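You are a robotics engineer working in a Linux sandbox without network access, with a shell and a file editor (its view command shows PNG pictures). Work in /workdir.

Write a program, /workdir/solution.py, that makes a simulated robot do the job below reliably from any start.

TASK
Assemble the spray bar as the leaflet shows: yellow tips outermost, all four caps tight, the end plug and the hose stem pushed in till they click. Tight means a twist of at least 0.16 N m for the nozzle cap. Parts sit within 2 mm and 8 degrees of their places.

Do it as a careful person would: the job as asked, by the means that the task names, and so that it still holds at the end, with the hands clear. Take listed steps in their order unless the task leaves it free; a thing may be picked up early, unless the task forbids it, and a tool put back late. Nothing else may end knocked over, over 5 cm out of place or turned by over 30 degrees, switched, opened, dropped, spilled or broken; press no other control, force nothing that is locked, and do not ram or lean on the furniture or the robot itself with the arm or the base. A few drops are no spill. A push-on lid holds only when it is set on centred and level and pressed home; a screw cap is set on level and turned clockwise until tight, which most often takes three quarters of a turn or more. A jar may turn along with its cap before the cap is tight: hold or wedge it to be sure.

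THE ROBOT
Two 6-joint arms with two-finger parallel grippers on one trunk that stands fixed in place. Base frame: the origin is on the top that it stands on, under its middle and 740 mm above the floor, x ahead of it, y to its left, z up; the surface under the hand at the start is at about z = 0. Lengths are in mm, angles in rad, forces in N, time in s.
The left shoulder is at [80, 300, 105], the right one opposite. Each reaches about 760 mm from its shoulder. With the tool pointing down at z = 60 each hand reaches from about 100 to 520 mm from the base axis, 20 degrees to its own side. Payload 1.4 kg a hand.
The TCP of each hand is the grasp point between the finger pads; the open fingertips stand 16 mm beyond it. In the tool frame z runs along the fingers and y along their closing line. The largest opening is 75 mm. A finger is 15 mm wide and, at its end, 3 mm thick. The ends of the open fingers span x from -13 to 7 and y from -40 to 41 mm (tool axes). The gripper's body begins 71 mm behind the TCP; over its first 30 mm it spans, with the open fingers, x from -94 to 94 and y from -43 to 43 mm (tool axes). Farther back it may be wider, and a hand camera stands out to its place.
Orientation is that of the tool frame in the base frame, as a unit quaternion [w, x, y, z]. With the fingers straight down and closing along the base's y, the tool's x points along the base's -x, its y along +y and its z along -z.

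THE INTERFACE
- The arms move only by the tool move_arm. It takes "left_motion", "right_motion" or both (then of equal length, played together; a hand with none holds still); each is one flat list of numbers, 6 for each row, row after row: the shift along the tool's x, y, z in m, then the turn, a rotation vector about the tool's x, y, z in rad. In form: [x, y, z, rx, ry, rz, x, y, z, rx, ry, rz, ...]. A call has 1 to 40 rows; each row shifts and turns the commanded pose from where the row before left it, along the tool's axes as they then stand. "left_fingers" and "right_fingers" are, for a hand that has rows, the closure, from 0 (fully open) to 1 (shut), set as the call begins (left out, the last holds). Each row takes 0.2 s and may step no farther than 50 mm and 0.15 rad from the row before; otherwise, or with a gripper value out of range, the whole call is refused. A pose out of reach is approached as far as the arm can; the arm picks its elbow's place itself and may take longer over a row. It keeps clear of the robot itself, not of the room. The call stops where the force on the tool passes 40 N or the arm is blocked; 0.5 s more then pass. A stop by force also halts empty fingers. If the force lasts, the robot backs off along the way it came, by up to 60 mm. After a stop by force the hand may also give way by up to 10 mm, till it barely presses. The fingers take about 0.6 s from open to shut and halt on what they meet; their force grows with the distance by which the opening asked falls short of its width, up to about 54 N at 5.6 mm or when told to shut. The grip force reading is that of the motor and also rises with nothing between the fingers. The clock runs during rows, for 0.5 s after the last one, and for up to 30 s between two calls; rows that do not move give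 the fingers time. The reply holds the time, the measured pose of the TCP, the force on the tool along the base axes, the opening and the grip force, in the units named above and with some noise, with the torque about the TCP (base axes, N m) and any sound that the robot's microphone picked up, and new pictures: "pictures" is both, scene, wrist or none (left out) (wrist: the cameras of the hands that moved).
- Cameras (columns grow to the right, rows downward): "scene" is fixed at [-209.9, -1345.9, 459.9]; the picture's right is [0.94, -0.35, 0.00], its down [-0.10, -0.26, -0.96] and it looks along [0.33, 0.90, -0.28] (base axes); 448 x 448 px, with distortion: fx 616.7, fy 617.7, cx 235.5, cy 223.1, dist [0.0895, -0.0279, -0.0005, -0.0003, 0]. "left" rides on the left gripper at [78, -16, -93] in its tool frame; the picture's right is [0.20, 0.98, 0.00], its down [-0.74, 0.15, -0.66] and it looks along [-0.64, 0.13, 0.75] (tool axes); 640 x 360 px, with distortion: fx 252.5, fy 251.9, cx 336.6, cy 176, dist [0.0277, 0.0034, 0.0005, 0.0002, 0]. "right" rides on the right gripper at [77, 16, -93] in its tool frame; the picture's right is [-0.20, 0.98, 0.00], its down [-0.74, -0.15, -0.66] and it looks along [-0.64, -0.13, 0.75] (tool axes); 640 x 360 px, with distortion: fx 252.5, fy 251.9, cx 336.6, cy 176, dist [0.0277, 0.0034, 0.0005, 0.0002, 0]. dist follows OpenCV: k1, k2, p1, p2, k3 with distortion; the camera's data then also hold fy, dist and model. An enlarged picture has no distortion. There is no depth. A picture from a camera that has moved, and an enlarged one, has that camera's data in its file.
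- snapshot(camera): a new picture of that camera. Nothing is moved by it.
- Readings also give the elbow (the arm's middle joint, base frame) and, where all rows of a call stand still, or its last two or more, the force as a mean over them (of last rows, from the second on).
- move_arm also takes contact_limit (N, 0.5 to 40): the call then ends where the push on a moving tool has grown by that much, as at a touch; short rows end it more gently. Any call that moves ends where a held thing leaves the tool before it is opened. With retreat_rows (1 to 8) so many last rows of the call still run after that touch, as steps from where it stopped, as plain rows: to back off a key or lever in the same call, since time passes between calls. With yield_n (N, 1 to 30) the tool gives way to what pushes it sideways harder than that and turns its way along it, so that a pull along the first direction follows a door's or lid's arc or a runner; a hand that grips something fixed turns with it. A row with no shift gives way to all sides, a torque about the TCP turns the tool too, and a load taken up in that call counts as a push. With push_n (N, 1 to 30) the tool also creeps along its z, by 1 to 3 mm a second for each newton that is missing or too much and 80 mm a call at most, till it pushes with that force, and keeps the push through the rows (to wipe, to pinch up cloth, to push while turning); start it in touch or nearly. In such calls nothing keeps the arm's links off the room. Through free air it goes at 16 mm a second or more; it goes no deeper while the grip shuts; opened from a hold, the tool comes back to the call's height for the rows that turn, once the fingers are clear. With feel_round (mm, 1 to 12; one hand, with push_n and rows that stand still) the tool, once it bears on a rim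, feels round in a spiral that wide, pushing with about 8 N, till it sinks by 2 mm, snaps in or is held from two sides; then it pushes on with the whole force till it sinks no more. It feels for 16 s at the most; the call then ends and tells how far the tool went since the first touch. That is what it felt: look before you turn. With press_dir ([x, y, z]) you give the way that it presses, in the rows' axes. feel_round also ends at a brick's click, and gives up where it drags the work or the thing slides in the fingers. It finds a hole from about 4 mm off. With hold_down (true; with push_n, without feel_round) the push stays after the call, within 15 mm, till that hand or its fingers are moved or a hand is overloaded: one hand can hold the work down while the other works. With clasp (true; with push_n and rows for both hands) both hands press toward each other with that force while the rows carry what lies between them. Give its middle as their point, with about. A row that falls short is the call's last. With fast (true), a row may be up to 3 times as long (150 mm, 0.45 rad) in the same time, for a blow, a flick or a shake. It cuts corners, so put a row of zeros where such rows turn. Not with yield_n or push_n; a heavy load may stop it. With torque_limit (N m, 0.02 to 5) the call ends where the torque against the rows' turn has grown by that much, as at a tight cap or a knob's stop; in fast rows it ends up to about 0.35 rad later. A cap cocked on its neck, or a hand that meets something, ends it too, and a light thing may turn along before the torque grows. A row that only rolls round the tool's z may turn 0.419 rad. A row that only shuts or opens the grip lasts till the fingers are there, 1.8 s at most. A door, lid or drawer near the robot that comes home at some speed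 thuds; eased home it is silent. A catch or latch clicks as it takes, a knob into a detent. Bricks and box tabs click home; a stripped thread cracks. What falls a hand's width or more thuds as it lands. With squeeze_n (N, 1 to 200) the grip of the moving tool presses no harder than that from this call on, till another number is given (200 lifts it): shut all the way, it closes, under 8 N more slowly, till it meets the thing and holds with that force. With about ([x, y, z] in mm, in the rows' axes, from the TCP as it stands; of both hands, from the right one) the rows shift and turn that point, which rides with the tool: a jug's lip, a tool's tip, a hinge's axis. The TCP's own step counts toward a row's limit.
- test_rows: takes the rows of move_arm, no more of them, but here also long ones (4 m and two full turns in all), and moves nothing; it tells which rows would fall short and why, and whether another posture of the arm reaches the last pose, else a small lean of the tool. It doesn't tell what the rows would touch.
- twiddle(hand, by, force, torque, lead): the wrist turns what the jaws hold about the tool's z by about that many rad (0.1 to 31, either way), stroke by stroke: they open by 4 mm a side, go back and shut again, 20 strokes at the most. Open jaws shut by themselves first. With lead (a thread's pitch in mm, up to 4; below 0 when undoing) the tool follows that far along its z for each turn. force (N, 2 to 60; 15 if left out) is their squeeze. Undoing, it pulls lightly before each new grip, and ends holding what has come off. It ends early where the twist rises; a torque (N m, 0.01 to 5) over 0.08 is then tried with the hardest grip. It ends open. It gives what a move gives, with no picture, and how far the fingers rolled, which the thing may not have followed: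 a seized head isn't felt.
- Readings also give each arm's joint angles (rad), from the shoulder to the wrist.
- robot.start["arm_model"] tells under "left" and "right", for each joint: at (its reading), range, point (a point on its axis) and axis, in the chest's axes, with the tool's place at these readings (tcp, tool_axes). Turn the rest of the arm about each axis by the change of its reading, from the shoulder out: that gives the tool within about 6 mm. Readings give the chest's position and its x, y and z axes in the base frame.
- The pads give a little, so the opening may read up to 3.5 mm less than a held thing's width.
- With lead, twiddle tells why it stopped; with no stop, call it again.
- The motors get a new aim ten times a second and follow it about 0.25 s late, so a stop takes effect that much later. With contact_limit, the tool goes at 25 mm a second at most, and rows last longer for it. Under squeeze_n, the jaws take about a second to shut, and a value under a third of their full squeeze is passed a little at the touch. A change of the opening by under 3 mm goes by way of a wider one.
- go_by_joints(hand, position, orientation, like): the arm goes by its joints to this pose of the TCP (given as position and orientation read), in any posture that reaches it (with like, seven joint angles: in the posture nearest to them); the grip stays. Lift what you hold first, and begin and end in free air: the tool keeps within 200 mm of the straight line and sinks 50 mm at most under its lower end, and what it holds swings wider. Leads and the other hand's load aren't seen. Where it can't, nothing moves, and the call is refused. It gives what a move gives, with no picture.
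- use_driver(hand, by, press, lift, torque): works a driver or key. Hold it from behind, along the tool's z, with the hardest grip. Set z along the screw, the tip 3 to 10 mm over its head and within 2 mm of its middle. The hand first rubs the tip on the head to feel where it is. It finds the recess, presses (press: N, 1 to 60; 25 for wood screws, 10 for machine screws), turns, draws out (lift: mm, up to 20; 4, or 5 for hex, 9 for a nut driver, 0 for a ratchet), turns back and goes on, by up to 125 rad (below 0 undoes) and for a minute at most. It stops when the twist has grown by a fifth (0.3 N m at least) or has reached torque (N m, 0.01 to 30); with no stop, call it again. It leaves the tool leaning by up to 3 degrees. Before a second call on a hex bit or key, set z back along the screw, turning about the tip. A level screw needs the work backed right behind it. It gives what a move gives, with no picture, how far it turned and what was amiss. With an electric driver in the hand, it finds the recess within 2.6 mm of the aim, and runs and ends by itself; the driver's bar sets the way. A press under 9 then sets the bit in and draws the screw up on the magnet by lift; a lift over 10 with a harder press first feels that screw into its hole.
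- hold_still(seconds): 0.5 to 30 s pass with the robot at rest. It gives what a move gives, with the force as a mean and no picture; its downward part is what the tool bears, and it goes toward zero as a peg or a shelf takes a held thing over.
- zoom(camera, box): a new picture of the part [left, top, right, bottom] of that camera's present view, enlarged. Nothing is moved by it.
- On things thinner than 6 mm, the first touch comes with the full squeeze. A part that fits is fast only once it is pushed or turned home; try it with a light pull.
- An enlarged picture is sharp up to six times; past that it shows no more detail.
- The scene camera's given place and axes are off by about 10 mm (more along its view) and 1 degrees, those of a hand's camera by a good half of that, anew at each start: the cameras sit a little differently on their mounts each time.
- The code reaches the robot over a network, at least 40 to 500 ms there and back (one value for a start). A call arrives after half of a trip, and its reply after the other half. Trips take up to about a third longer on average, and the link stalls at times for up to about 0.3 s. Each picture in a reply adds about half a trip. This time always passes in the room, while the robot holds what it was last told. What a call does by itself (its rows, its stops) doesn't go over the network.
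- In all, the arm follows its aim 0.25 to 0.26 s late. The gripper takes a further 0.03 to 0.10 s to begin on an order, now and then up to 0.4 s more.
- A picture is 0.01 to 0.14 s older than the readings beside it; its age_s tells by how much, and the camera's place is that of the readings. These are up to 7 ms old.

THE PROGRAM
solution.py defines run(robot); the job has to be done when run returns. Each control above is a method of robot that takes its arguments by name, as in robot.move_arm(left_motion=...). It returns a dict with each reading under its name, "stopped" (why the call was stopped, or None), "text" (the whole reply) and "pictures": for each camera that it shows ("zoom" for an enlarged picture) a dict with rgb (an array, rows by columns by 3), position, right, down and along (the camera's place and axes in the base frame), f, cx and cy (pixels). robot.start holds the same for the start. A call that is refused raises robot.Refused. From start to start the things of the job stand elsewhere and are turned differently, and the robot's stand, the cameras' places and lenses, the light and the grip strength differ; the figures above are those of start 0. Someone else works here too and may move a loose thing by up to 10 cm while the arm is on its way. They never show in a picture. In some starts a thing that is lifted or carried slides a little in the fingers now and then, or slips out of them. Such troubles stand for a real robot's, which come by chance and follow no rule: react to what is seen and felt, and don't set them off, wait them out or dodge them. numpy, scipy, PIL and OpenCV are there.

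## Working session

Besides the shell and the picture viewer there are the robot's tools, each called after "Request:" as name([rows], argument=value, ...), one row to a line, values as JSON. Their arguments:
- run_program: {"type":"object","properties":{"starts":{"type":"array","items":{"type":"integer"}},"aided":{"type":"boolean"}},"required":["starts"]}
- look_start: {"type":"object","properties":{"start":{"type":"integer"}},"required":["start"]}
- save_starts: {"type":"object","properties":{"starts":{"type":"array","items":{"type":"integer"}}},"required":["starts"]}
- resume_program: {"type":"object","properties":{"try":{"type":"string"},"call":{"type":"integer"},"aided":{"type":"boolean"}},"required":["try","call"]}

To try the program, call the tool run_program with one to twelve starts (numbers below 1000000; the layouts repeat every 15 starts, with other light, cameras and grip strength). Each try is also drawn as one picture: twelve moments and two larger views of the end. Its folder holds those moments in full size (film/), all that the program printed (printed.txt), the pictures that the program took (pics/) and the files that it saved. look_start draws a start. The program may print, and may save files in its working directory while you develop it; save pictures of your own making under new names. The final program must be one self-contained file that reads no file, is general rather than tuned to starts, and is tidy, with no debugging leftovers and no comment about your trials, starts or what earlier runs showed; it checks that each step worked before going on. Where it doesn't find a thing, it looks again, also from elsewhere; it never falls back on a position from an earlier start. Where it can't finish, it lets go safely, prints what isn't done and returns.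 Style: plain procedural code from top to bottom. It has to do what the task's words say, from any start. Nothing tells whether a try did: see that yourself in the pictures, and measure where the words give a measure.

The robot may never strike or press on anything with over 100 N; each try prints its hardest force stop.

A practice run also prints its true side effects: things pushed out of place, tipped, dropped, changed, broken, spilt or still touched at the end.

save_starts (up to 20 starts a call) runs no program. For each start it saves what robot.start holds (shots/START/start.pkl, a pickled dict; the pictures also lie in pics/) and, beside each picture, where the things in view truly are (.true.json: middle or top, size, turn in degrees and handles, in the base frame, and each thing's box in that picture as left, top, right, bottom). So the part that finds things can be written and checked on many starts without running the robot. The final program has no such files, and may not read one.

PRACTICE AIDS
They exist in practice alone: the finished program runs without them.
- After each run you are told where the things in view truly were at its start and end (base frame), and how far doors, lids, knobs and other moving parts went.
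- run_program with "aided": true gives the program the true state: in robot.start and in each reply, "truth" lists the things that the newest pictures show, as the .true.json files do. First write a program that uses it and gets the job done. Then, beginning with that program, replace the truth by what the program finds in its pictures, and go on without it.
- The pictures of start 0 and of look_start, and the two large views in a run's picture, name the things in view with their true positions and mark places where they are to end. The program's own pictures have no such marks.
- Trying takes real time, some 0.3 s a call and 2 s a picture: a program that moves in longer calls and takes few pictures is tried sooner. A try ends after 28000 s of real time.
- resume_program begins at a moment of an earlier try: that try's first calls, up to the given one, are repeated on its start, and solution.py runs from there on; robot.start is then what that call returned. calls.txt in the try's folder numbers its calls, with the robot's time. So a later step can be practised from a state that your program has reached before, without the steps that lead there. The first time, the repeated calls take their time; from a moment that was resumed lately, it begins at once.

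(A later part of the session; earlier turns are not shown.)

```bash
cd /workdir; cat src/35_spots.py src/40_calibration.py src/45_map.py src/50_motion.py
```

```text
def colour_blobs(view):
    """Patches of the parts' colours: colour, middle (pixels), area (pixels), outline, whether wholly in view."""
    hue, full, bright = cv2.split(cv2.cvtColor(cv2.GaussianBlur(view['rgb'], (0, 0), 0.6), cv2.COLOR_RGB2HSV))
    lit = bright > 0.1
    masks = {'green': lit & (hue > 100) & (hue < 170) & (full > 0.3),
             'red': lit & ((hue > 340) | (hue < 10)) & (full > 0.45),
             'orange': lit & (hue >= 10) & (hue < 26) & (full > 0.55),
             'yellow': (bright > 0.2) & (hue >= 26) & (hue < 62) & (full > 0.4),
             'blue': lit & (hue > 205) & (hue < 240) & (full > 0.5)}
    found = []
    for colour, mask in masks.items():
        for contour in cv2.findContours(mask.astype(np.uint8), cv2.RETR_EXTERNAL, cv2.CHAIN_APPROX_NONE)[0]:
            if len(contour) < 12:
                continue
            left, top, wide, high = cv2.boundingRect(contour)
            window = (slice(top, top + high), slice(left, left + wide))
            filled = cv2.drawContours(np.zeros((high, wide), np.uint8), [contour], -1, 1, -1, offset=(-left, -top))
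            own = (filled > 0) & mask[window]
            dull = (np.median(hue[window][own]) - 41) / 5 + (np.percentile(full[window][own], 70) - 0.7) / 0.12 <= 0
            rows, columns = np.nonzero(filled)
            found.append(dict(colour='brass' if colour == 'yellow' and dull else colour, area=len(rows),
                              pixel=np.array([columns.mean() + left, rows.mean() + top]), contour=contour[:, 0],
                              whole=bool(in_picture(view, contour[:, 0], 0).all())))
    return found


def blob_size(view, blob, z):
    """The square root of a blob's area in mm, were it at height z."""
    ray = sight(view, blob['pixel'])
    distance = norm(on_level(view, blob['pixel'], z) - view['place'])
    return np.sqrt(blob['area']) * distance / view['f'][0] / norm(ray) ** 1.5
# ---------------------------------------------------------------- calibration
# The readings come from the motors. Per arm, these numbers turn them into the true pose of the hand:
# joint offsets (6), sag per N m of gravity (5), shift of the arm (3), its tilt (2), shift and turn of the
# camera on its mount (3 + 3).

CAMERA_PLACE = {'left': np.array([77.8, -16., -94.2]), 'right': np.array([76.7, 16., -91.4])}
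ERROR_SD = np.r_[[0.009] * 3, [0.04] * 3, 0.0007, 0.0007, [0.005] * 3, 10., 4., 3., [0.006] * 2, [5.] * 3, [0.008] * 3]
SAG, SHIFT, TILT, MOUNT, MOUNT_TURN = slice(6, 11), slice(11, 14), slice(14, 16), slice(16, 19), slice(19, 22)


def camera_axes(hand):
    s = SIDE[hand]
    given = np.array([[0.203 * s, 0.979, 0.], [-0.7385, 0.153 * s, -0.657], [-0.643, 0.1335 * s, 0.754]])
    return Rotation.from_matrix(given.T).as_matrix()


def joint_lines(hand, q):
    """A point on each joint's axis, the axes, and the torque that gravity puts on each joint (N m)."""
    shoulder, elbow, wrist, neck, _, axes = arm_chain(hand, q)
    across = rot_z(q[0])[:, 1]
    points = np.array([arm_foot(hand), shoulder, elbow, wrist, neck, neck])
    lines = np.array([UP, across, across, across, rot_z(q[0]) @ rot_y(q[1] + q[2] + q[3])[:, 0], axes[:, 2]])
    weights = np.array([12., 10., 4., 4., 8.])
    centres = np.array([(shoulder + elbow) / 2, (elbow + wrist) / 2, wrist, neck, neck + axes @ [10., 0., 60.]])
    torque = [lines[j] @ np.cross(weights[k:] @ (centres[k:] - points[j]), -UP) / 1000
              for j, k in enumerate((0, 0, 1, 3, 4, 4))]
    return points, lines, np.array(torque)


def true_hand(hand, errors, q):
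    """The true pose of the hand at the read joint angles q."""
    position, axes = forward(hand, q + errors[:6] + np.r_[0, errors[SAG]] * joint_lines(hand, q)[2])
    tilt = turn(np.r_[errors[TILT], 0])
    return arm_foot(hand) + tilt @ (position - arm_foot(hand)) + errors[SHIFT], tilt @ axes


def true_camera(hand, errors, q):
    position, axes = true_hand(hand, errors, q)
    return position + axes @ (CAMERA_PLACE[hand] + errors[MOUNT]), axes @ turn(errors[MOUNT_TURN]) @ camera_axes(hand)


def camera_slopes(hand, q):
    """How the camera shifts and turns (two 3 x n matrices) with each of the arm's errors."""
    points, lines, torque = joint_lines(hand, q)
    position, axes = forward(hand, q)
    place = position + axes @ CAMERA_PLACE[hand]
    shift, spin = np.zeros((3, len(ERROR_SD))), np.zeros((3, len(ERROR_SD)))
    shift[:, :6], spin[:, :6] = np.cross(lines, place - points).T, lines.T
    shift[:, SAG], spin[:, SAG] = shift[:, 1:6] * torque[1:], spin[:, 1:6] * torque[1:]
    shift[:, SHIFT] = np.eye(3)
    shift[:, TILT], spin[:, TILT] = np.cross(np.eye(3)[:2], place - arm_foot(hand)).T, np.eye(3)[:, :2]
    shift[:, MOUNT], spin[:, MOUNT_TURN] = axes, axes
    return shift, spin




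# ---------------------------------------------------------------- the map
# Coloured patches seen from many sides give both the arms' errors and the places of things.

SPOT = {'green': (26., 10., 24.), 'red': (11.5, 10., 24.), 'yellow': (11.5, 10., 24.), 'orange': (11., 17., 34.),
        'blue': (11., 17., 38.), 'brass': (64.5, 17., 34.)}


def spots_of(view):
    """The blobs of a view that have the size of a part or a socket, each with the way the camera looks at it."""
    spots = []
    for blob in view['blobs']:
        height, least, most = SPOT[blob['colour']]
        ray = unit(sight(view, blob['pixel']))
        if blob['whole'] and (view['axes'] @ ray)[2] < -0.4 and least < blob_size(view, blob, height) < most:
            spots.append(dict(colour=blob['colour'], ray=ray, view=view))
    return spots


def settle_views(errors, views):
    for view in views:
        view['place'], view['axes'] = true_camera(view['hand'], errors[view['hand']], view['q'])


def error_columns(hand):
    return slice(0, len(ERROR_SD)) if hand == 'left' else slice(len(ERROR_SD), 2 * len(ERROR_SD))


def riding_slope(view, point):
    """How a point that rides with the camera moves with the errors of both arms."""
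    shift, spin = view['slopes']
    slope = np.zeros((3, 2 * len(ERROR_SD)))
    slope[:, error_columns(view['hand'])] = shift + np.cross(spin.T, point - view['place']).T
    return slope


def spot_place(spot):
    view = spot['view']
    ray = view['axes'] @ spot['ray']
    return view['place'] + ray * (SPOT[spot['colour']][0] - view['place'][2]) / ray[2]


def rough_errors(views, spots):
    """The errors that draw like-coloured spots of different views together."""
    errors = np.zeros(2 * len(ERROR_SD))
    weight = np.tile(1 / ERROR_SD ** 2, 2)
    pairs = np.array([[a['colour'] == b['colour'] and a['view'] is not b['view'] for a in spots] for b in spots])
    for tolerance in (25, 25, 18, 14, 10, 8, 6, 5, 4, 4):
        settle_views({hand: errors[error_columns(hand)] for hand in SIDE}, views)
        places = np.array([spot_place(spot) for spot in spots])
        rays = places - [spot['view']['place'] for spot in spots]
        slopes = np.array([(np.eye(3) - np.outer(ray, UP) / ray[2])[:2] @ riding_slope(spot['view'], place)
                           for spot, place, ray in zip(spots, places, rays)])
        pull = pairs * np.exp(-0.5 * (np.linalg.norm(places[:, None] - places, axis=2) / tolerance) ** 2)
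        total = np.sqrt(pull.sum(1) + 1)
        pull = pull / np.outer(total, total) / (0.3 * tolerance) ** 2
        net = np.diag(pull.sum(1)) - pull
        errors -= np.linalg.solve(sum(slopes[:, k].T @ net @ slopes[:, k] for k in (0, 1)) + np.diag(weight),
                                  sum(slopes[:, k].T @ net @ places[:, k] for k in (0, 1)) + weight * errors)
    return {hand: errors[error_columns(hand)] for hand in SIDE}


def gather(spots, reach=9.):
    """Groups of like-coloured spots that fall on one place, the best attested first."""
    places = np.array([spot_place(spot) for spot in spots])
    near = (np.linalg.norm(places[:, None] - places, axis=2) < reach) & [[a['colour'] == b['colour'] for a in spots] for b in spots]
    groups = []
    while near.any():
        members = near[near.sum(1).argmax()].copy()
        groups.append([spot for spot, member in zip(spots, members) if member])
        near[members], near[:, members] = False, False
    return groups


def sighting(view, point, info):
    """A point as that view sees it: its place and its information matrix in the camera's axes."""
    return dict(hand=view['hand'], q=view['q'], slopes=view['slopes'], point=(point - view['place']) @ view['axes'],
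                info=view['axes'].T @ info @ view['axes'])


def mark_of(group):
    """A landmark from a group of spots."""
    colour, sightings = group[0]['colour'], []
    for spot in group:
        place, view = spot_place(spot), spot['view']
        sd = np.hypot(0.6, 0.002 * norm(place - view['place'])) * (1 if colour in ('green', 'red', 'yellow') else 2.5)
        ray = view['axes'] @ spot['ray']
        sightings.append(sighting(view, place, (np.eye(3) - np.outer(ray, ray)) / sd ** 2))
    return dict(colour=colour, position=np.median([spot_place(spot) for spot in group], 0), height=SPOT[colour][0],
                height_sd=4. if colour == 'brass' else 1., sightings=sightings)


def adjust(job, rounds):
    """Improve the arms' errors and the landmarks together, from all sightings."""
    size = 2 * len(ERROR_SD)
    for _ in range(rounds):
        errors = np.r_[job['errors']['left'], job['errors']['right']]
        weight = np.concatenate([1 / job['prior'][hand][1] ** 2 for hand in SIDE])
        normal, pull = np.diag(weight), weight * (np.concatenate([job['prior'][hand][0] for hand in SIDE]) - errors)
        cameras, steps = {}, []
        for mark in job['marks']:
            sink = (mark['height'] - mark['position'][2]) / mark['height_sd']
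            own = np.diag([1e-4, 1e-4, 1 / mark['height_sd'] ** 2 / (1 + sink * sink / 9) ** 2 + 1e-4])
            own_pull, cross = own @ UP * sink * mark['height_sd'], np.zeros((size, 3))
            for seen in mark['sightings']:
                if id(seen['q']) not in cameras:
                    cameras[id(seen['q'])] = true_camera(seen['hand'], job['errors'][seen['hand']], seen['q'])
                place, axes = cameras[id(seen['q'])]
                miss, info = place + axes @ seen['point'] - mark['position'], axes @ seen['info'] @ axes.T
                info = info / (1 + miss @ info @ miss / 9) ** 2
                slope = riding_slope(dict(seen, place=place), mark['position'])
                normal, pull = normal + slope.T @ info @ slope, pull - slope.T @ info @ miss
                own, own_pull, cross = own + info, own_pull + info @ miss, cross + slope.T @ info
            mark['spread'] = np.linalg.inv(own)
            normal, pull = normal - cross @ mark['spread'] @ cross.T, pull + cross @ mark['spread'] @ own_pull
            steps.append((own_pull, cross))
        change = np.linalg.solve(normal, pull)
        job['errors'] = {hand: (errors + change)[error_columns(hand)] for hand in SIDE}
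        for mark, (own_pull, cross) in zip(job['marks'], steps):
            mark['position'] = mark['position'] + mark['spread'] @ (own_pull + cross.T @ change)


def measure_mount(job, hand, views):
    """Find the camera's true place on the hand from the outline of the open fingers, which all views share."""
    errors = job['errors'][hand]
    place, axes = CAMERA_PLACE[hand] + errors[MOUNT], turn(errors[MOUNT_TURN]) @ camera_axes(hand)
    steady = np.percentile([tint(view, 'black') for view in views], 25, axis=0).astype(np.float32)
    view = dict(views[0], place=place, axes=axes, cache={'black': steady})
    rail = [box_piece((-100, 12), (-90, 90), (-70, -45))]
    fit = fit_shape(view, [(finger_shape(75.), 'black', -45, 16)], np.zeros(3), np.eye(3), 4., 0.004, 8., rail)
    if fit['match'] > 0.7:
        mean, sd = job['prior'][hand]
        mean[MOUNT], sd[MOUNT] = fit['axes'].T @ (place - fit['position']) - CAMERA_PLACE[hand], 0.5
        mean[MOUNT_TURN], sd[MOUNT_TURN] = turn_vector(fit['axes'].T @ turn(errors[MOUNT_TURN])), 0.003


# ---------------------------------------------------------------- moving and looking

def move(job, **arguments):
    """Move the arms, keep the readings, and note whether a latch was last heard to take or to give."""
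    job['reply'] = job['robot'].move_arm(**arguments)
    took, gave = (job['reply']['text'].rfind(sound) for sound in ('snap', 'pop'))
    if took != gave:
        job['clicked'] = took > gave
    return job['reply']


def joints_now(job, hand):
    return inverse(hand, *read_pose(job['reply'], hand), -1.)


def hand_pose(job, hand):
    return true_hand(hand, job['errors'][hand], joints_now(job, hand))


def joints_for(job, hand, position, axes, margin=0.02):
    """The readings at which the hand truly has that pose, or None if it is out of reach."""
    errors = job['errors'][hand]
    level = turn(np.r_[errors[TILT], 0]).T
    q = inverse(hand, arm_foot(hand) + level @ (position - errors[SHIFT] - arm_foot(hand)), level @ axes, -0.2)
    if q is None:
        return None
    q = q - errors[:6]
    if np.any(q < JOINT_LOW + margin) or np.any(q > JOINT_HIGH - margin):
        return None
    return q - np.r_[0, errors[SAG]] * joint_lines(hand, q)[2]


def rows_along(hand, path):
    poses = [forward(hand, q) for q in path]
    rows = [np.r_[a[1].T @ (b[0] - a[0]) / 1000, turn_vector(a[1].T @ b[1])] for a, b in zip(poses, poses[1:])]
    return np.reshape(rows, (-1, 6))


def sweep(hand, start, end, count=1):
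    """Joint angles from start to end, easing in and out, in steps that make allowed rows."""
    while True:
        share = np.linspace(0, 1, count + 1)[:, None]
        path = start + (end - start) * (0.5 * share + 0.25 - 0.25 * np.cos(np.pi * share))
        rows = rows_along(hand, path)
        excess = max(np.linalg.norm(rows[:, :3], axis=1).max() / 0.045, np.linalg.norm(rows[:, 3:], axis=1).max() / 0.14)
        if excess <= 1:
            return list(path)
        count = max(count + 1, int(count * excess))


def play(job, paths, rest=3, pictures='none', **options):
    """Take each hand along its joint angles, then let it come to rest."""
    rows = {hand: np.vstack([rows_along(hand, path), np.zeros((rest, 6))]) for hand, path in paths.items()}
    count = max(map(len, rows.values()))
    for first in range(0, count, 40):
        motions = {hand + '_motion': np.vstack([r, np.zeros((count - len(r), 6))])[first:first + 40].ravel().tolist()
                   for hand, r in rows.items()}
        reply = move(job, pictures=pictures if first + 40 >= count else 'none', **motions, **options)
        if reply['stopped']:
            break
    return reply


def given_pose(picture):
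    axes = np.array([picture['right'], picture['down'], picture['along']], float).T
    return np.array(picture['position'], float), Rotation.from_matrix(axes).as_matrix()


def view_of(job, hand, picture, white=None):
    """A picture, white-balanced, with the true pose of the camera that took it."""
    q = inverse(hand, *holding_at(job['mount'][hand], *given_pose(picture)), -1.)
    white = white_of(picture['rgb']) if white is None else white
    view = dict(hand=hand, q=q, slopes=camera_slopes(hand, q), white=white, cache={}, size=picture['rgb'].shape[:2],
                rgb=picture['rgb'].astype(np.float32) * np.float32(0.6 / white),
                f=np.array([picture['f'], picture.get('fy', picture['f'])], float),
                centre=np.array([picture['cx'], picture['cy']], float), dist=np.array(picture.get('dist', np.zeros(5)), float))
    settle_views(job['errors'], [view])
    return view


def camera_now(job, hand):
    place, axes = true_camera(hand, job['errors'][hand], joints_now(job, hand))
    return dict(job['lens'][hand], place=place, axes=axes)


def close_up(job, hand, points, border=6.):
    """An enlarged view of these points, with a border in mm around them."""
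    camera = camera_now(job, hand)
    pixels = project(camera, points)
    half = np.ptp(pixels, axis=0) / 2 + border * camera['f'][0] / norm(np.mean(points, 0) - camera['place'])
    half = np.clip(max(half[0], half[1] * 16 / 9), 54, 320) * np.array([1, 9 / 16])
    middle = np.clip((pixels.min(0) + pixels.max(0)) / 2, half, [640, 360] - half)
    reply = job['robot'].zoom(camera=hand, box=[int(round(v)) for v in np.r_[middle - half, middle + half]])
    return view_of(job, hand, reply['pictures']['zoom'], camera['white'])
```

```bash
cd /workdir; cat src/55_room.py src/60_survey.py src/62_find.py
```

```text
# ---------------------------------------------------------------- keeping clear
# A solid is a box whose edges along z are rounded: middle, axes, half sizes, radius.

def block(origin, axes, x, y, z, radius=1.):
    low, high = np.array([x, y, z], float).T
    return origin + axes @ (low + high) / 2, axes, (high - low) / 2 - [radius, radius, 0], radius


def post(origin, axes, radius, low, high):
    return block(origin, axes, (-radius, radius), (-radius, radius), (low, high), radius)


def fixed_solids(job):
    """The table, the robot's pole and feet, the bar with its racks, and the leaflet."""
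    zero, square = np.zeros(3), np.eye(3)
    solids = [block(zero, square, (-900, 900), (-1500, 1500), (-200, 0)), post(zero, square, 48, 0, 65),
              post(90 * UP, rot_y(-0.33), 28, -40, 800)]
    for hand in SIDE:
        foot = (arm_foot(hand) + job['errors'][hand][SHIFT]) * [1, 1, 0]
        solids += [block(foot, square, (-37, 37), (-101, 101), (-50, 4)), post(foot, square, 58, 0, 125)]
    bar = job['bar']
    solids += [block(*bar, (-31, 31), (-124, 124), (-50, 7)), block(*bar, (-12.5, 12.5), (-150, 150), (27.5, 52.5))]
    solids.append(post(bar[0] + 40 * UP, bar[1] @ rot_x(HALF), 11.2, -165.5, 165.5))
    solids += [post(bar[0] + bar[1] @ place, square, 12, -24, 0) for place in SOCKET_PLACES]
    for side, height in ((1, 28), (-1, 16)):
        solids += [block(*bar, (-22, 22), (78 * side - 6, 78 * side + 6), (0, 59)),
                   block(*bar, (-136, -104), (125 * side - 92, 125 * side + 92), (-50, height)),
                   block(*bar, (-132, -108), (125 * side - 114, 125 * side + 114), (-50, 5))]
    return solids + [block(*job['leaflet'], (-16, 150), (-226, 226), (-20, 345))]


def part_solids(part):
    if not part['known'] and (part['kind'] == 'cap' or not is_upright(part)):
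        return [post(middle_of(part) * [1, 1, 0], np.eye(3), 21 if part['kind'] == 'cap' else 27, 0, 22)]
    solids = []
    for piece in SHAPE[part['kind']]:
        low, high = piece.min(0), piece.max(0)
        radius = np.linalg.norm(piece[:, :2], axis=1).max()
        solids.append(block(part['position'], part['axes'], *zip(low, high)) if len(piece) == 8
                      else post(part['position'], part['axes'], radius, low[2], high[2]))
    return solids


def room(job, without=None):
    """All solids but those of one part, as arrays."""
    solids = fixed_solids(job) + [s for part in job['parts'] if part is not without for s in part_solids(part)]
    return [np.array(column) for column in zip(*solids)]


def distances(solids, points):
    middle, axes, half, radius = solids
    over = np.abs((points[None] - middle[:, None]) @ axes) - half[:, None]
    flat = np.hypot(np.maximum(over[..., 0], 0), np.maximum(over[..., 1], 0)) - radius[:, None]
    return np.hypot(np.maximum(flat, 0), np.maximum(over[..., 2], 0)) + np.minimum(np.maximum(flat, over[..., 2]), 0)


def clearance(solids, balls):
    """The least gap between the solids and these balls (x, y, z, radius)."""
    middle = balls[:, :3].mean(0)
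    span = (np.linalg.norm(balls[:, :3] - middle, axis=1) + balls[:, 3]).max()
    near = distances(solids, middle[None])[:, 0] < span + 40
    return min(40., (distances([column[near] for column in solids], balls[:, :3]) - balls[:, 3]).min(initial=40.))


def hidden_by(view, solids, point):
    """The mask of those solids that stand on the camera's side of a point."""
    rows, columns = view['size']
    pixels, mask = np.mgrid[:rows, :columns].reshape(2, -1).T[:, ::-1], np.zeros(rows * columns, bool)
    gap = distances(solids, point + np.vstack([np.zeros(3), np.eye(3)]))
    in_front = (gap[:, 0] > 3) & (gap[:, 0] < 90) & ((gap[:, 1:] - gap[:, :1]) @ (view['place'] - point) < -gap[:, 0])
    for middle, axes, half, radius in zip(*(column[in_front] for column in solids)):
        rim = round_piece((radius + 1, -half[2] - 1), (radius + 1, half[2] + 1), sides=16, phase=np.pi / 16)
        corners = (rim + np.sign(rim) * half * [1, 1, 0]) @ axes.T + middle
        depth = (corners - view['place']) @ view['axes'][:, 2] - 15
        cuts = [a + (b - a) * da / (da - db) for a, da in zip(corners, depth) for b, db in zip(corners, depth) if da > 0 > db]
        if depth.max() > 0:
            mask |= inside_hull(hull_of(view, np.vstack([corners[depth > 0], *cuts]))[1], pixels, 0)
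    return np.uint8(mask.reshape(rows, columns))


def view_past(job, hand, points, border, middle, without):
    """An enlarged view in which is marked what known things hide of the one with that middle."""
    view = close_up(job, hand, points, border)
    solids = room(dict(job, parts=[part for part in job['parts'] if part['known']]), without)
    view['hidden'] = hidden_by(view, solids, middle)
    return view


def finger_balls():
    balls = []
    for z in (16, 12, 7, 1, -6, -13, -23, -34, -46, -58):
        front, thick = (np.interp(-z, [-cut[0] for cut in FINGER], [cut[k] for cut in FINGER]) for k in (1, 3))
        back = np.interp(-z, (-16, 12.9, 71), (-6.3, -30, -92))
        spare = max(0., -z) / 12
        for x in np.linspace(back, front, int((front - back) / (4 + 2 * spare)) + 2):
            balls += [(x, 0, z, spare), (x, np.interp(x, (back, front), (min(thick, 8), thick)), z, spare)]
    return np.array(balls)


FINGER_BALLS = finger_balls()
BODY_BALLS = np.array([(x, y, -80, 24) for x in (-76, -40, -4) for y in (-42, 0, 42)]
                      + [(-44, 0, -120, 38), (-44, 0, -166, 40), (20, 0, -112, 18), (52, 0, -112, 18)], float)


def hand_balls(hand, opening, held=None):
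    """The hand, and what it holds, as balls in the tool's frame."""
    finger = FINGER_BALLS + [0, opening / 2, 0, 0]
    balls = [finger, finger * [1, -1, 1, 1], BODY_BALLS, [(86, -16 * SIDE[hand], -102, 27)]]
    if held:
        steps = np.arange(4, LENGTH[held['kind']], 7)[:, None]
        position, axes = held['in hand']
        balls.append(np.c_[position + steps * axes[:, 2], np.full(len(steps), 21. if held['kind'] == 'cap' else 11.)])
    return np.vstack(balls)


def arm_clearance(job, solids, hand, q, balls):
    """The least gap round an arm at the joint angles q."""
    errors = job['errors'][hand]
    position, axes = true_hand(hand, errors, q)
    _, elbow, wrist, neck, _, _ = arm_chain(hand, q + errors[:6])
    across = rot_z(q[0]) @ rot_y(q[1] + q[2] + q[3])[:, 0]
    links = np.array([neck - 70 * across, neck, wrist, (2 * wrist + elbow) / 3, (wrist + 2 * elbow) / 3])
    return clearance(solids, np.vstack([np.c_[balls[:, :3] @ axes.T + position, balls[:, 3]],
                                        np.c_[links + errors[SHIFT], np.full(len(links), 42.)]]))


# Shoulder, elbow and wrist angles that carry the hand high over the table.
DETOURS = ((0.2, 1.35, 1.45), (-0.3, 1.7, 1.45), (-0.9, 2.3, 1.45), (0.4, 1.0, 1.2))


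def way_clearance(job, solids, hand, stops, balls):
    path = [q for a, b in zip(stops, stops[1:]) for q in np.linspace(a, b, int(np.abs(b - a).max() / 0.04) + 2)[1:]]
    return min(arm_clearance(job, solids, hand, q, balls) for q in path)


def way_to(job, hand, goal, opening):
    """Joint angles that lead to the goal clear of everything, directly or else over the top."""
    held, start = job['held'][hand], joints_now(job, hand)
    solids, balls = room(job, held), hand_balls(hand, opening, held)
    wanted = min(22., min(arm_clearance(job, solids, hand, q, balls) for q in (start, goal)) - 2)
    ways = [[start, goal]]
    for detour in DETOURS:
        first, last = (np.r_[q[0], detour, HALF, q[5]] for q in (start, goal))
        ways += [[start, (first + last) / 2, goal], [start, last, goal], [start, first, goal], [start, first, last, goal]]
    best = (-np.inf, None)
    for stops in ways:
        best = max(best, (way_clearance(job, solids, hand, stops, balls), stops), key=lambda pair: pair[0])
        if best[0] >= wanted:
            break
    stops = best[1]
    return [start] + [q for a, b in zip(stops, stops[1:]) for q in sweep(hand, a, b)[1:]]


# ---------------------------------------------------------------- survey
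# Joint angles of the right arm; the left arm takes their mirror images, half a round later.

RAISED = np.array([0, 0.2, 1.35, 1.45, HALF, 0])
PARKED = np.array([-0.9, 0.15, 1.35, 1.45, HALF, 0])
ROUND = np.array([(-1.57, -0.23, 1.69, 1.42, 1.43, 1.23), (-1.41, -0.27, 1.56, 1.38, 1.3, 1.79),
                  (-1.5, -0.1, 1.6, 1.48, 0.97, 1.7), (-0.94, -0.22, 1.58, 1.21, 1.21, 1.6),
                  (-0.95, -0.1, 1.6, 1.48, 0.97, 1.7), (-0.7, -0.31, 1.64, 1.46, 1.15, 1.),
                  (-0.4, -0.1, 1.6, 1.48, 0.97, 1.7), (0.1, -0.1, 1.6, 1.48, 0.97, 1.7),
                  (0.55, -0.1, 1.6, 1.48, 0.97, 1.7), (0.95, -0.35, 1.9, 1.48, 1.12, 1.5),
                  (0.9, -0.35, 1.95, 1.45, 1.57, 0.5), (0.6, 0.1, 1.6, 1.35, 1.57, 0.),
                  (0.5, 0.35, 1.35, 1.25, 1.77, -0.8), (0.9, 0.1, 1.6, 1.3, 2.17, -1.7),
                  (0.4, 0.1, 1.6, 1.3, 2.17, -1.7), (-0.2, -0.3, 1.9, 1.45, 2.12, -1.6),
                  (-0.7, -0.3, 1.9, 1.45, 2.12, -1.6), (-0.3, 0., 1.6, 1.4, 1.57, 0.)])


def sided(hand, q):
    return q if hand == 'right' else mirrored(q)


def swing_both(job, goals, pictures='none'):
    count = max(len(sweep(hand, joints_now(job, hand), q)) for hand, q in goals.items()) - 1
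    paths = {hand: sweep(hand, joints_now(job, hand), q, count) for hand, q in goals.items()}
    return play(job, paths, 3, pictures, left_fingers=0., right_fingers=0.)


def digest(view):
    """Of a wide view only what is needed later: its patches of colour and how dark it is."""
    return dict(view, rgb=None, blobs=colour_blobs(view), cache={'black': tint(view, 'black')})


def look_round(job):
    """Wide views of the whole table; each round takes them from slightly other places."""
    shifted = ROUND + [(0., -0.18, 0.15)[job['rounds'] % 3], 0, 0, 0, 0, 0]
    job['rounds'] += 1
    views = []
    swing_both(job, {hand: RAISED for hand in SIDE})
    for right, left in zip(shifted, np.roll(shifted, len(ROUND) // 2, 0)):
        pictures = swing_both(job, {'right': right, 'left': mirrored(left)}, 'wrist').get('pictures', {})
        views += [digest(view_of(job, hand, pictures[hand])) for hand in SIDE if hand in pictures]
    swing_both(job, {hand: sided(hand, PARKED) for hand in SIDE})
    return views


def calibrate(job, views):
    spots = [spot for view in views for spot in spots_of(view)]
    job['errors'] = rough_errors(views, spots)
    settle_views(job['errors'], views)
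    job['marks'] = [mark_of(group) for group in gather(spots) if len(group) > 1]
    adjust(job, 3)
    for hand in SIDE:
        own = [view for view in views if view['hand'] == hand]
        measure_mount(job, hand, own)
        job['lens'][hand] = dict({key: own[0][key] for key in ('f', 'centre', 'dist')},
                                 white=np.median([view['white'] for view in own], 0))
    adjust(job, 6)
    settle_views(job['errors'], views)




def past_fingers(job, view):
    """Where in a wide view the open hand itself is not in the way."""
    rows, columns = view['size']
    free = np.pad(np.ones((rows - 4, columns - 4), np.uint8), 2)
    pose = true_hand(view['hand'], job['errors'][view['hand']], view['q'])
    for piece in placed(finger_shape(75.) + [box_piece((-100, 12), (-75, 75), (-72, -52))], *pose):
        hull = np.int32(hull_of(view, piece)[1])
        cv2.polylines(cv2.fillConvexPoly(free, hull, 0), [hull], True, 0, 8)
    return free


def table_picture(job, views, grid):
    """The brightness at a grid of points: the median over the views that look down on them past the fingers."""
    layers = []
    for view in views:
        pixels, rays = project(view, grid), grid - view['place']
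        x, y = pixels.astype(np.float32).transpose(2, 0, 1)
        grey = cv2.remap(-tint(view, 'black'), x, y, cv2.INTER_LINEAR)
        free = cv2.remap(past_fingers(job, view), x, y, cv2.INTER_NEAREST) > 0
        steep = -rays[..., 2] > 0.6 * np.linalg.norm(rays, axis=2)
        ahead = rays @ view['axes'][:, 2] > 30
        layers.append(np.uint8(np.where(free & steep & ahead, np.clip(200 * grey + 0.5, 0, 254), 255)))
    layers = np.sort(layers, axis=0)
    count = (layers < 255).sum(0)
    return np.float32(np.where(count > 0, np.take_along_axis(layers, count[None] // 2, 0)[0] / 200, 0.6))


def table_grid(middle, half, step, z):
    x, y = np.meshgrid(*(np.arange(m - h, m + h, step) for m, h in zip(middle, half)), indexing='ij')
    return np.dstack([x, y, np.full(x.shape, float(z))])


def find_bar(job):
    """The bar's frame, from four brass landmarks in a row, or None."""
    brass = [mark['position'] for mark in job['marks'] if mark['colour'] == 'brass' and abs(mark['position'][2] - 64) < 12]
    for a in brass:
        for b in brass:
            if b[1] > a[1] and abs(norm(b - a) - 234) < 8:
                row = [min(brass, key=lambda p: norm(p - a - (b - a) * k / 3)) for k in range(4)]
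                if np.abs(np.linalg.norm(np.diff(row, axis=0), axis=1) - 78).max() < 6:
                    along = 3 * (row[3] - row[0]) + row[2] - row[1]
                    return np.mean(row, 0) * [1, 1, 0], rot_z(np.arctan2(-along[0], along[1]))
    return None


def find_leaflet(job, views):
    """The frame of the leaning leaflet: the middle of its white lower edge, z up its face."""
    grid = table_grid(job['bar'][0] + [190, 0, 0], (160, 460), 2., 0)
    picture, best = table_picture(job, views, grid), (-np.inf,)
    centre = np.array(picture.shape[::-1]) / 2
    for angle in np.arange(-20., 20.1, 0.5):
        warp = cv2.getRotationMatrix2D(centre.tolist(), angle, 1)
        level = cv2.warpAffine(picture, warp, picture.shape[::-1], borderMode=cv2.BORDER_REPLICATE)
        step = np.clip(level[5:] + level[4:-1] - level[1:-4] - level[:-5], -0.3, 0.3)
        score = cv2.blur(step, (210, 1), borderType=cv2.BORDER_CONSTANT)
        row, column = np.unravel_index(score.argmax(), score.shape)
        best = max(best, (score.max(), angle, tuple(cv2.invertAffineTransform(warp) @ [column, row + 2., 1.])))
    return grid[0, 0] + 2 * np.array([best[2][1], best[2][0], 0]), rot_z(-np.radians(best[1])) @ rot_y(0.6)


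def within_station(job, point):
    local = (point - job['bar'][0]) @ job['bar'][1]
    return abs(local[1]) < 560 and -420 < local[0] < 320 and -8 < local[2] < 50


def hits(solids, start, end):
    """Whether the line between two points runs through a solid."""
    return distances(solids, np.linspace(start, end, int(norm(end - start) / 6) + 2)).min() < 0


def coloured_parts(job, views):
    """Colour, place and number of sightings of the coloured parts on the table."""
    solids = [np.array(column) for column in zip(*fixed_solids(job)[-1:], *(
        post(job['bar'][0] + job['bar'][1] @ place, np.eye(3), 18, -14, 26) for place in [*SOCKET_PLACES, *PORT_PLACES.values()]))]
    spots = [spot for view in views for spot in spots_of(view)
             if spot['colour'] != 'brass' and not hits(solids, view['place'], spot_place(spot))]
    found = []
    for group in gather(spots, 16.) if spots else []:
        normal, pull = np.diag([0, 0, 0.02]), 0.02 * SPOT[group[0]['colour']][0] * UP
        for spot in group:
            ray = spot['view']['axes'] @ spot['ray']
            across = np.eye(3) - np.outer(ray, ray)
            normal, pull = normal + across, pull + across @ spot['view']['place']
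        place = np.linalg.solve(normal, pull)
        if within_station(job, place) and all(norm(place - other) > 16 for colour, other, _ in found if colour == group[0]['colour']):
            found.append((group[0]['colour'], place, len(group)))
    return found


def dark_parts(job, views):
    """The same for the caps, which show as dark patches away from the fixed things."""
    grid = table_grid(job['bar'][0] - [60, 0, 0], (360, 580), 2., 16)
    picture = table_picture(job, views, grid)
    around = cv2.medianBlur(np.uint8(np.clip(cv2.dilate(picture, np.ones((9, 9))), 0.4, 0.7) * 255), 41) / 255
    dark = np.float32(np.clip((0.66 - picture / around) / 0.14, 0, 1))
    solids = [np.array(column) for column in zip(*fixed_solids(job)[1:])]
    radius = np.hypot(*np.mgrid[-15:16, -15:16]) * 2
    core, rim = (cv2.filter2D(dark, -1, np.float32(ring / ring.sum())) for ring in (radius < 13, (radius > 22) & (radius < 29)))
    score, found = core - rim, []
    for row, column in np.argwhere((score > 0.3) & (core > 0.85) & (score == cv2.dilate(score, np.ones((13, 13))))):
        place = grid[row, column] - 5 * UP
        gaps = distances(solids, place + np.outer([-9, 1, 8], UP)).min(0)
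        merit = 10 * score[row, column] - 5 * (gaps[0] < 2)
        if (merit > 3 and gaps[1:].min() > 4 and within_station(job, place) and norm(place[:2]) > 80
                and all(norm(place - other) > 20 for _, other, _ in found)):
            found.append(('black', place, merit))
    return found


def supposed_part(colour, place):
    """A part found in the wide views, in the attitude that it most likely has."""
    kind = KIND[colour]
    standing = kind in ('tip', 'cap') or (kind == 'filter' and place[2] > 19)
    axes = np.eye(3) if standing else rot_y(HALF)
    position = place * [1, 1, 0] if standing else place - axes[:, 2] * LENGTH[kind] / 2
    return dict(kind=kind, colour=colour, position=position, axes=axes, known=False, place=None)


def list_parts(job, views):
    """Note the loose parts that the views show; tell whether those still needed are all among them."""
    found = coloured_parts(job, views) + dark_parts(job, views)
    found.sort(key=lambda item: -item[2] * 0.75 ** len(misses_near(job, item[1])))
    job['parts'], complete = [part for part in job['parts'] if part['place'] is not None], True
    for colour, places in STEPS:
        needed = len(open_places(job, colour, places))
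        own = [supposed_part(colour, place) for other, place, _ in found if other == colour][:needed]
        job['parts'] += own
        complete &= len(own) == needed
        note(colour, needed, [(place.round(), round(n, 1)) for other, place, n in found if other == colour][:6])  # DEV
    return complete


def search(job, views=()):
    """Find the loose parts, looking again from elsewhere while some are missing."""
    views = list(views) or look_round(job)
    for _ in range(2):
        if list_parts(job, views):
            break
        views += look_round(job)
    else:
        list_parts(job, views)
    job['lost'] = False


def map_station(job):
    """Calibrate the arms and find the bar, the leaflet and the parts; tell whether the bar was found."""
    views = []
    for _ in range(3):
        views += look_round(job)
        calibrate(job, views)
        job['bar'] = find_bar(job)
        if job['bar']:
            job['leaflet'] = find_leaflet(job, views)
            search(job, views)
            return True
    return False
```

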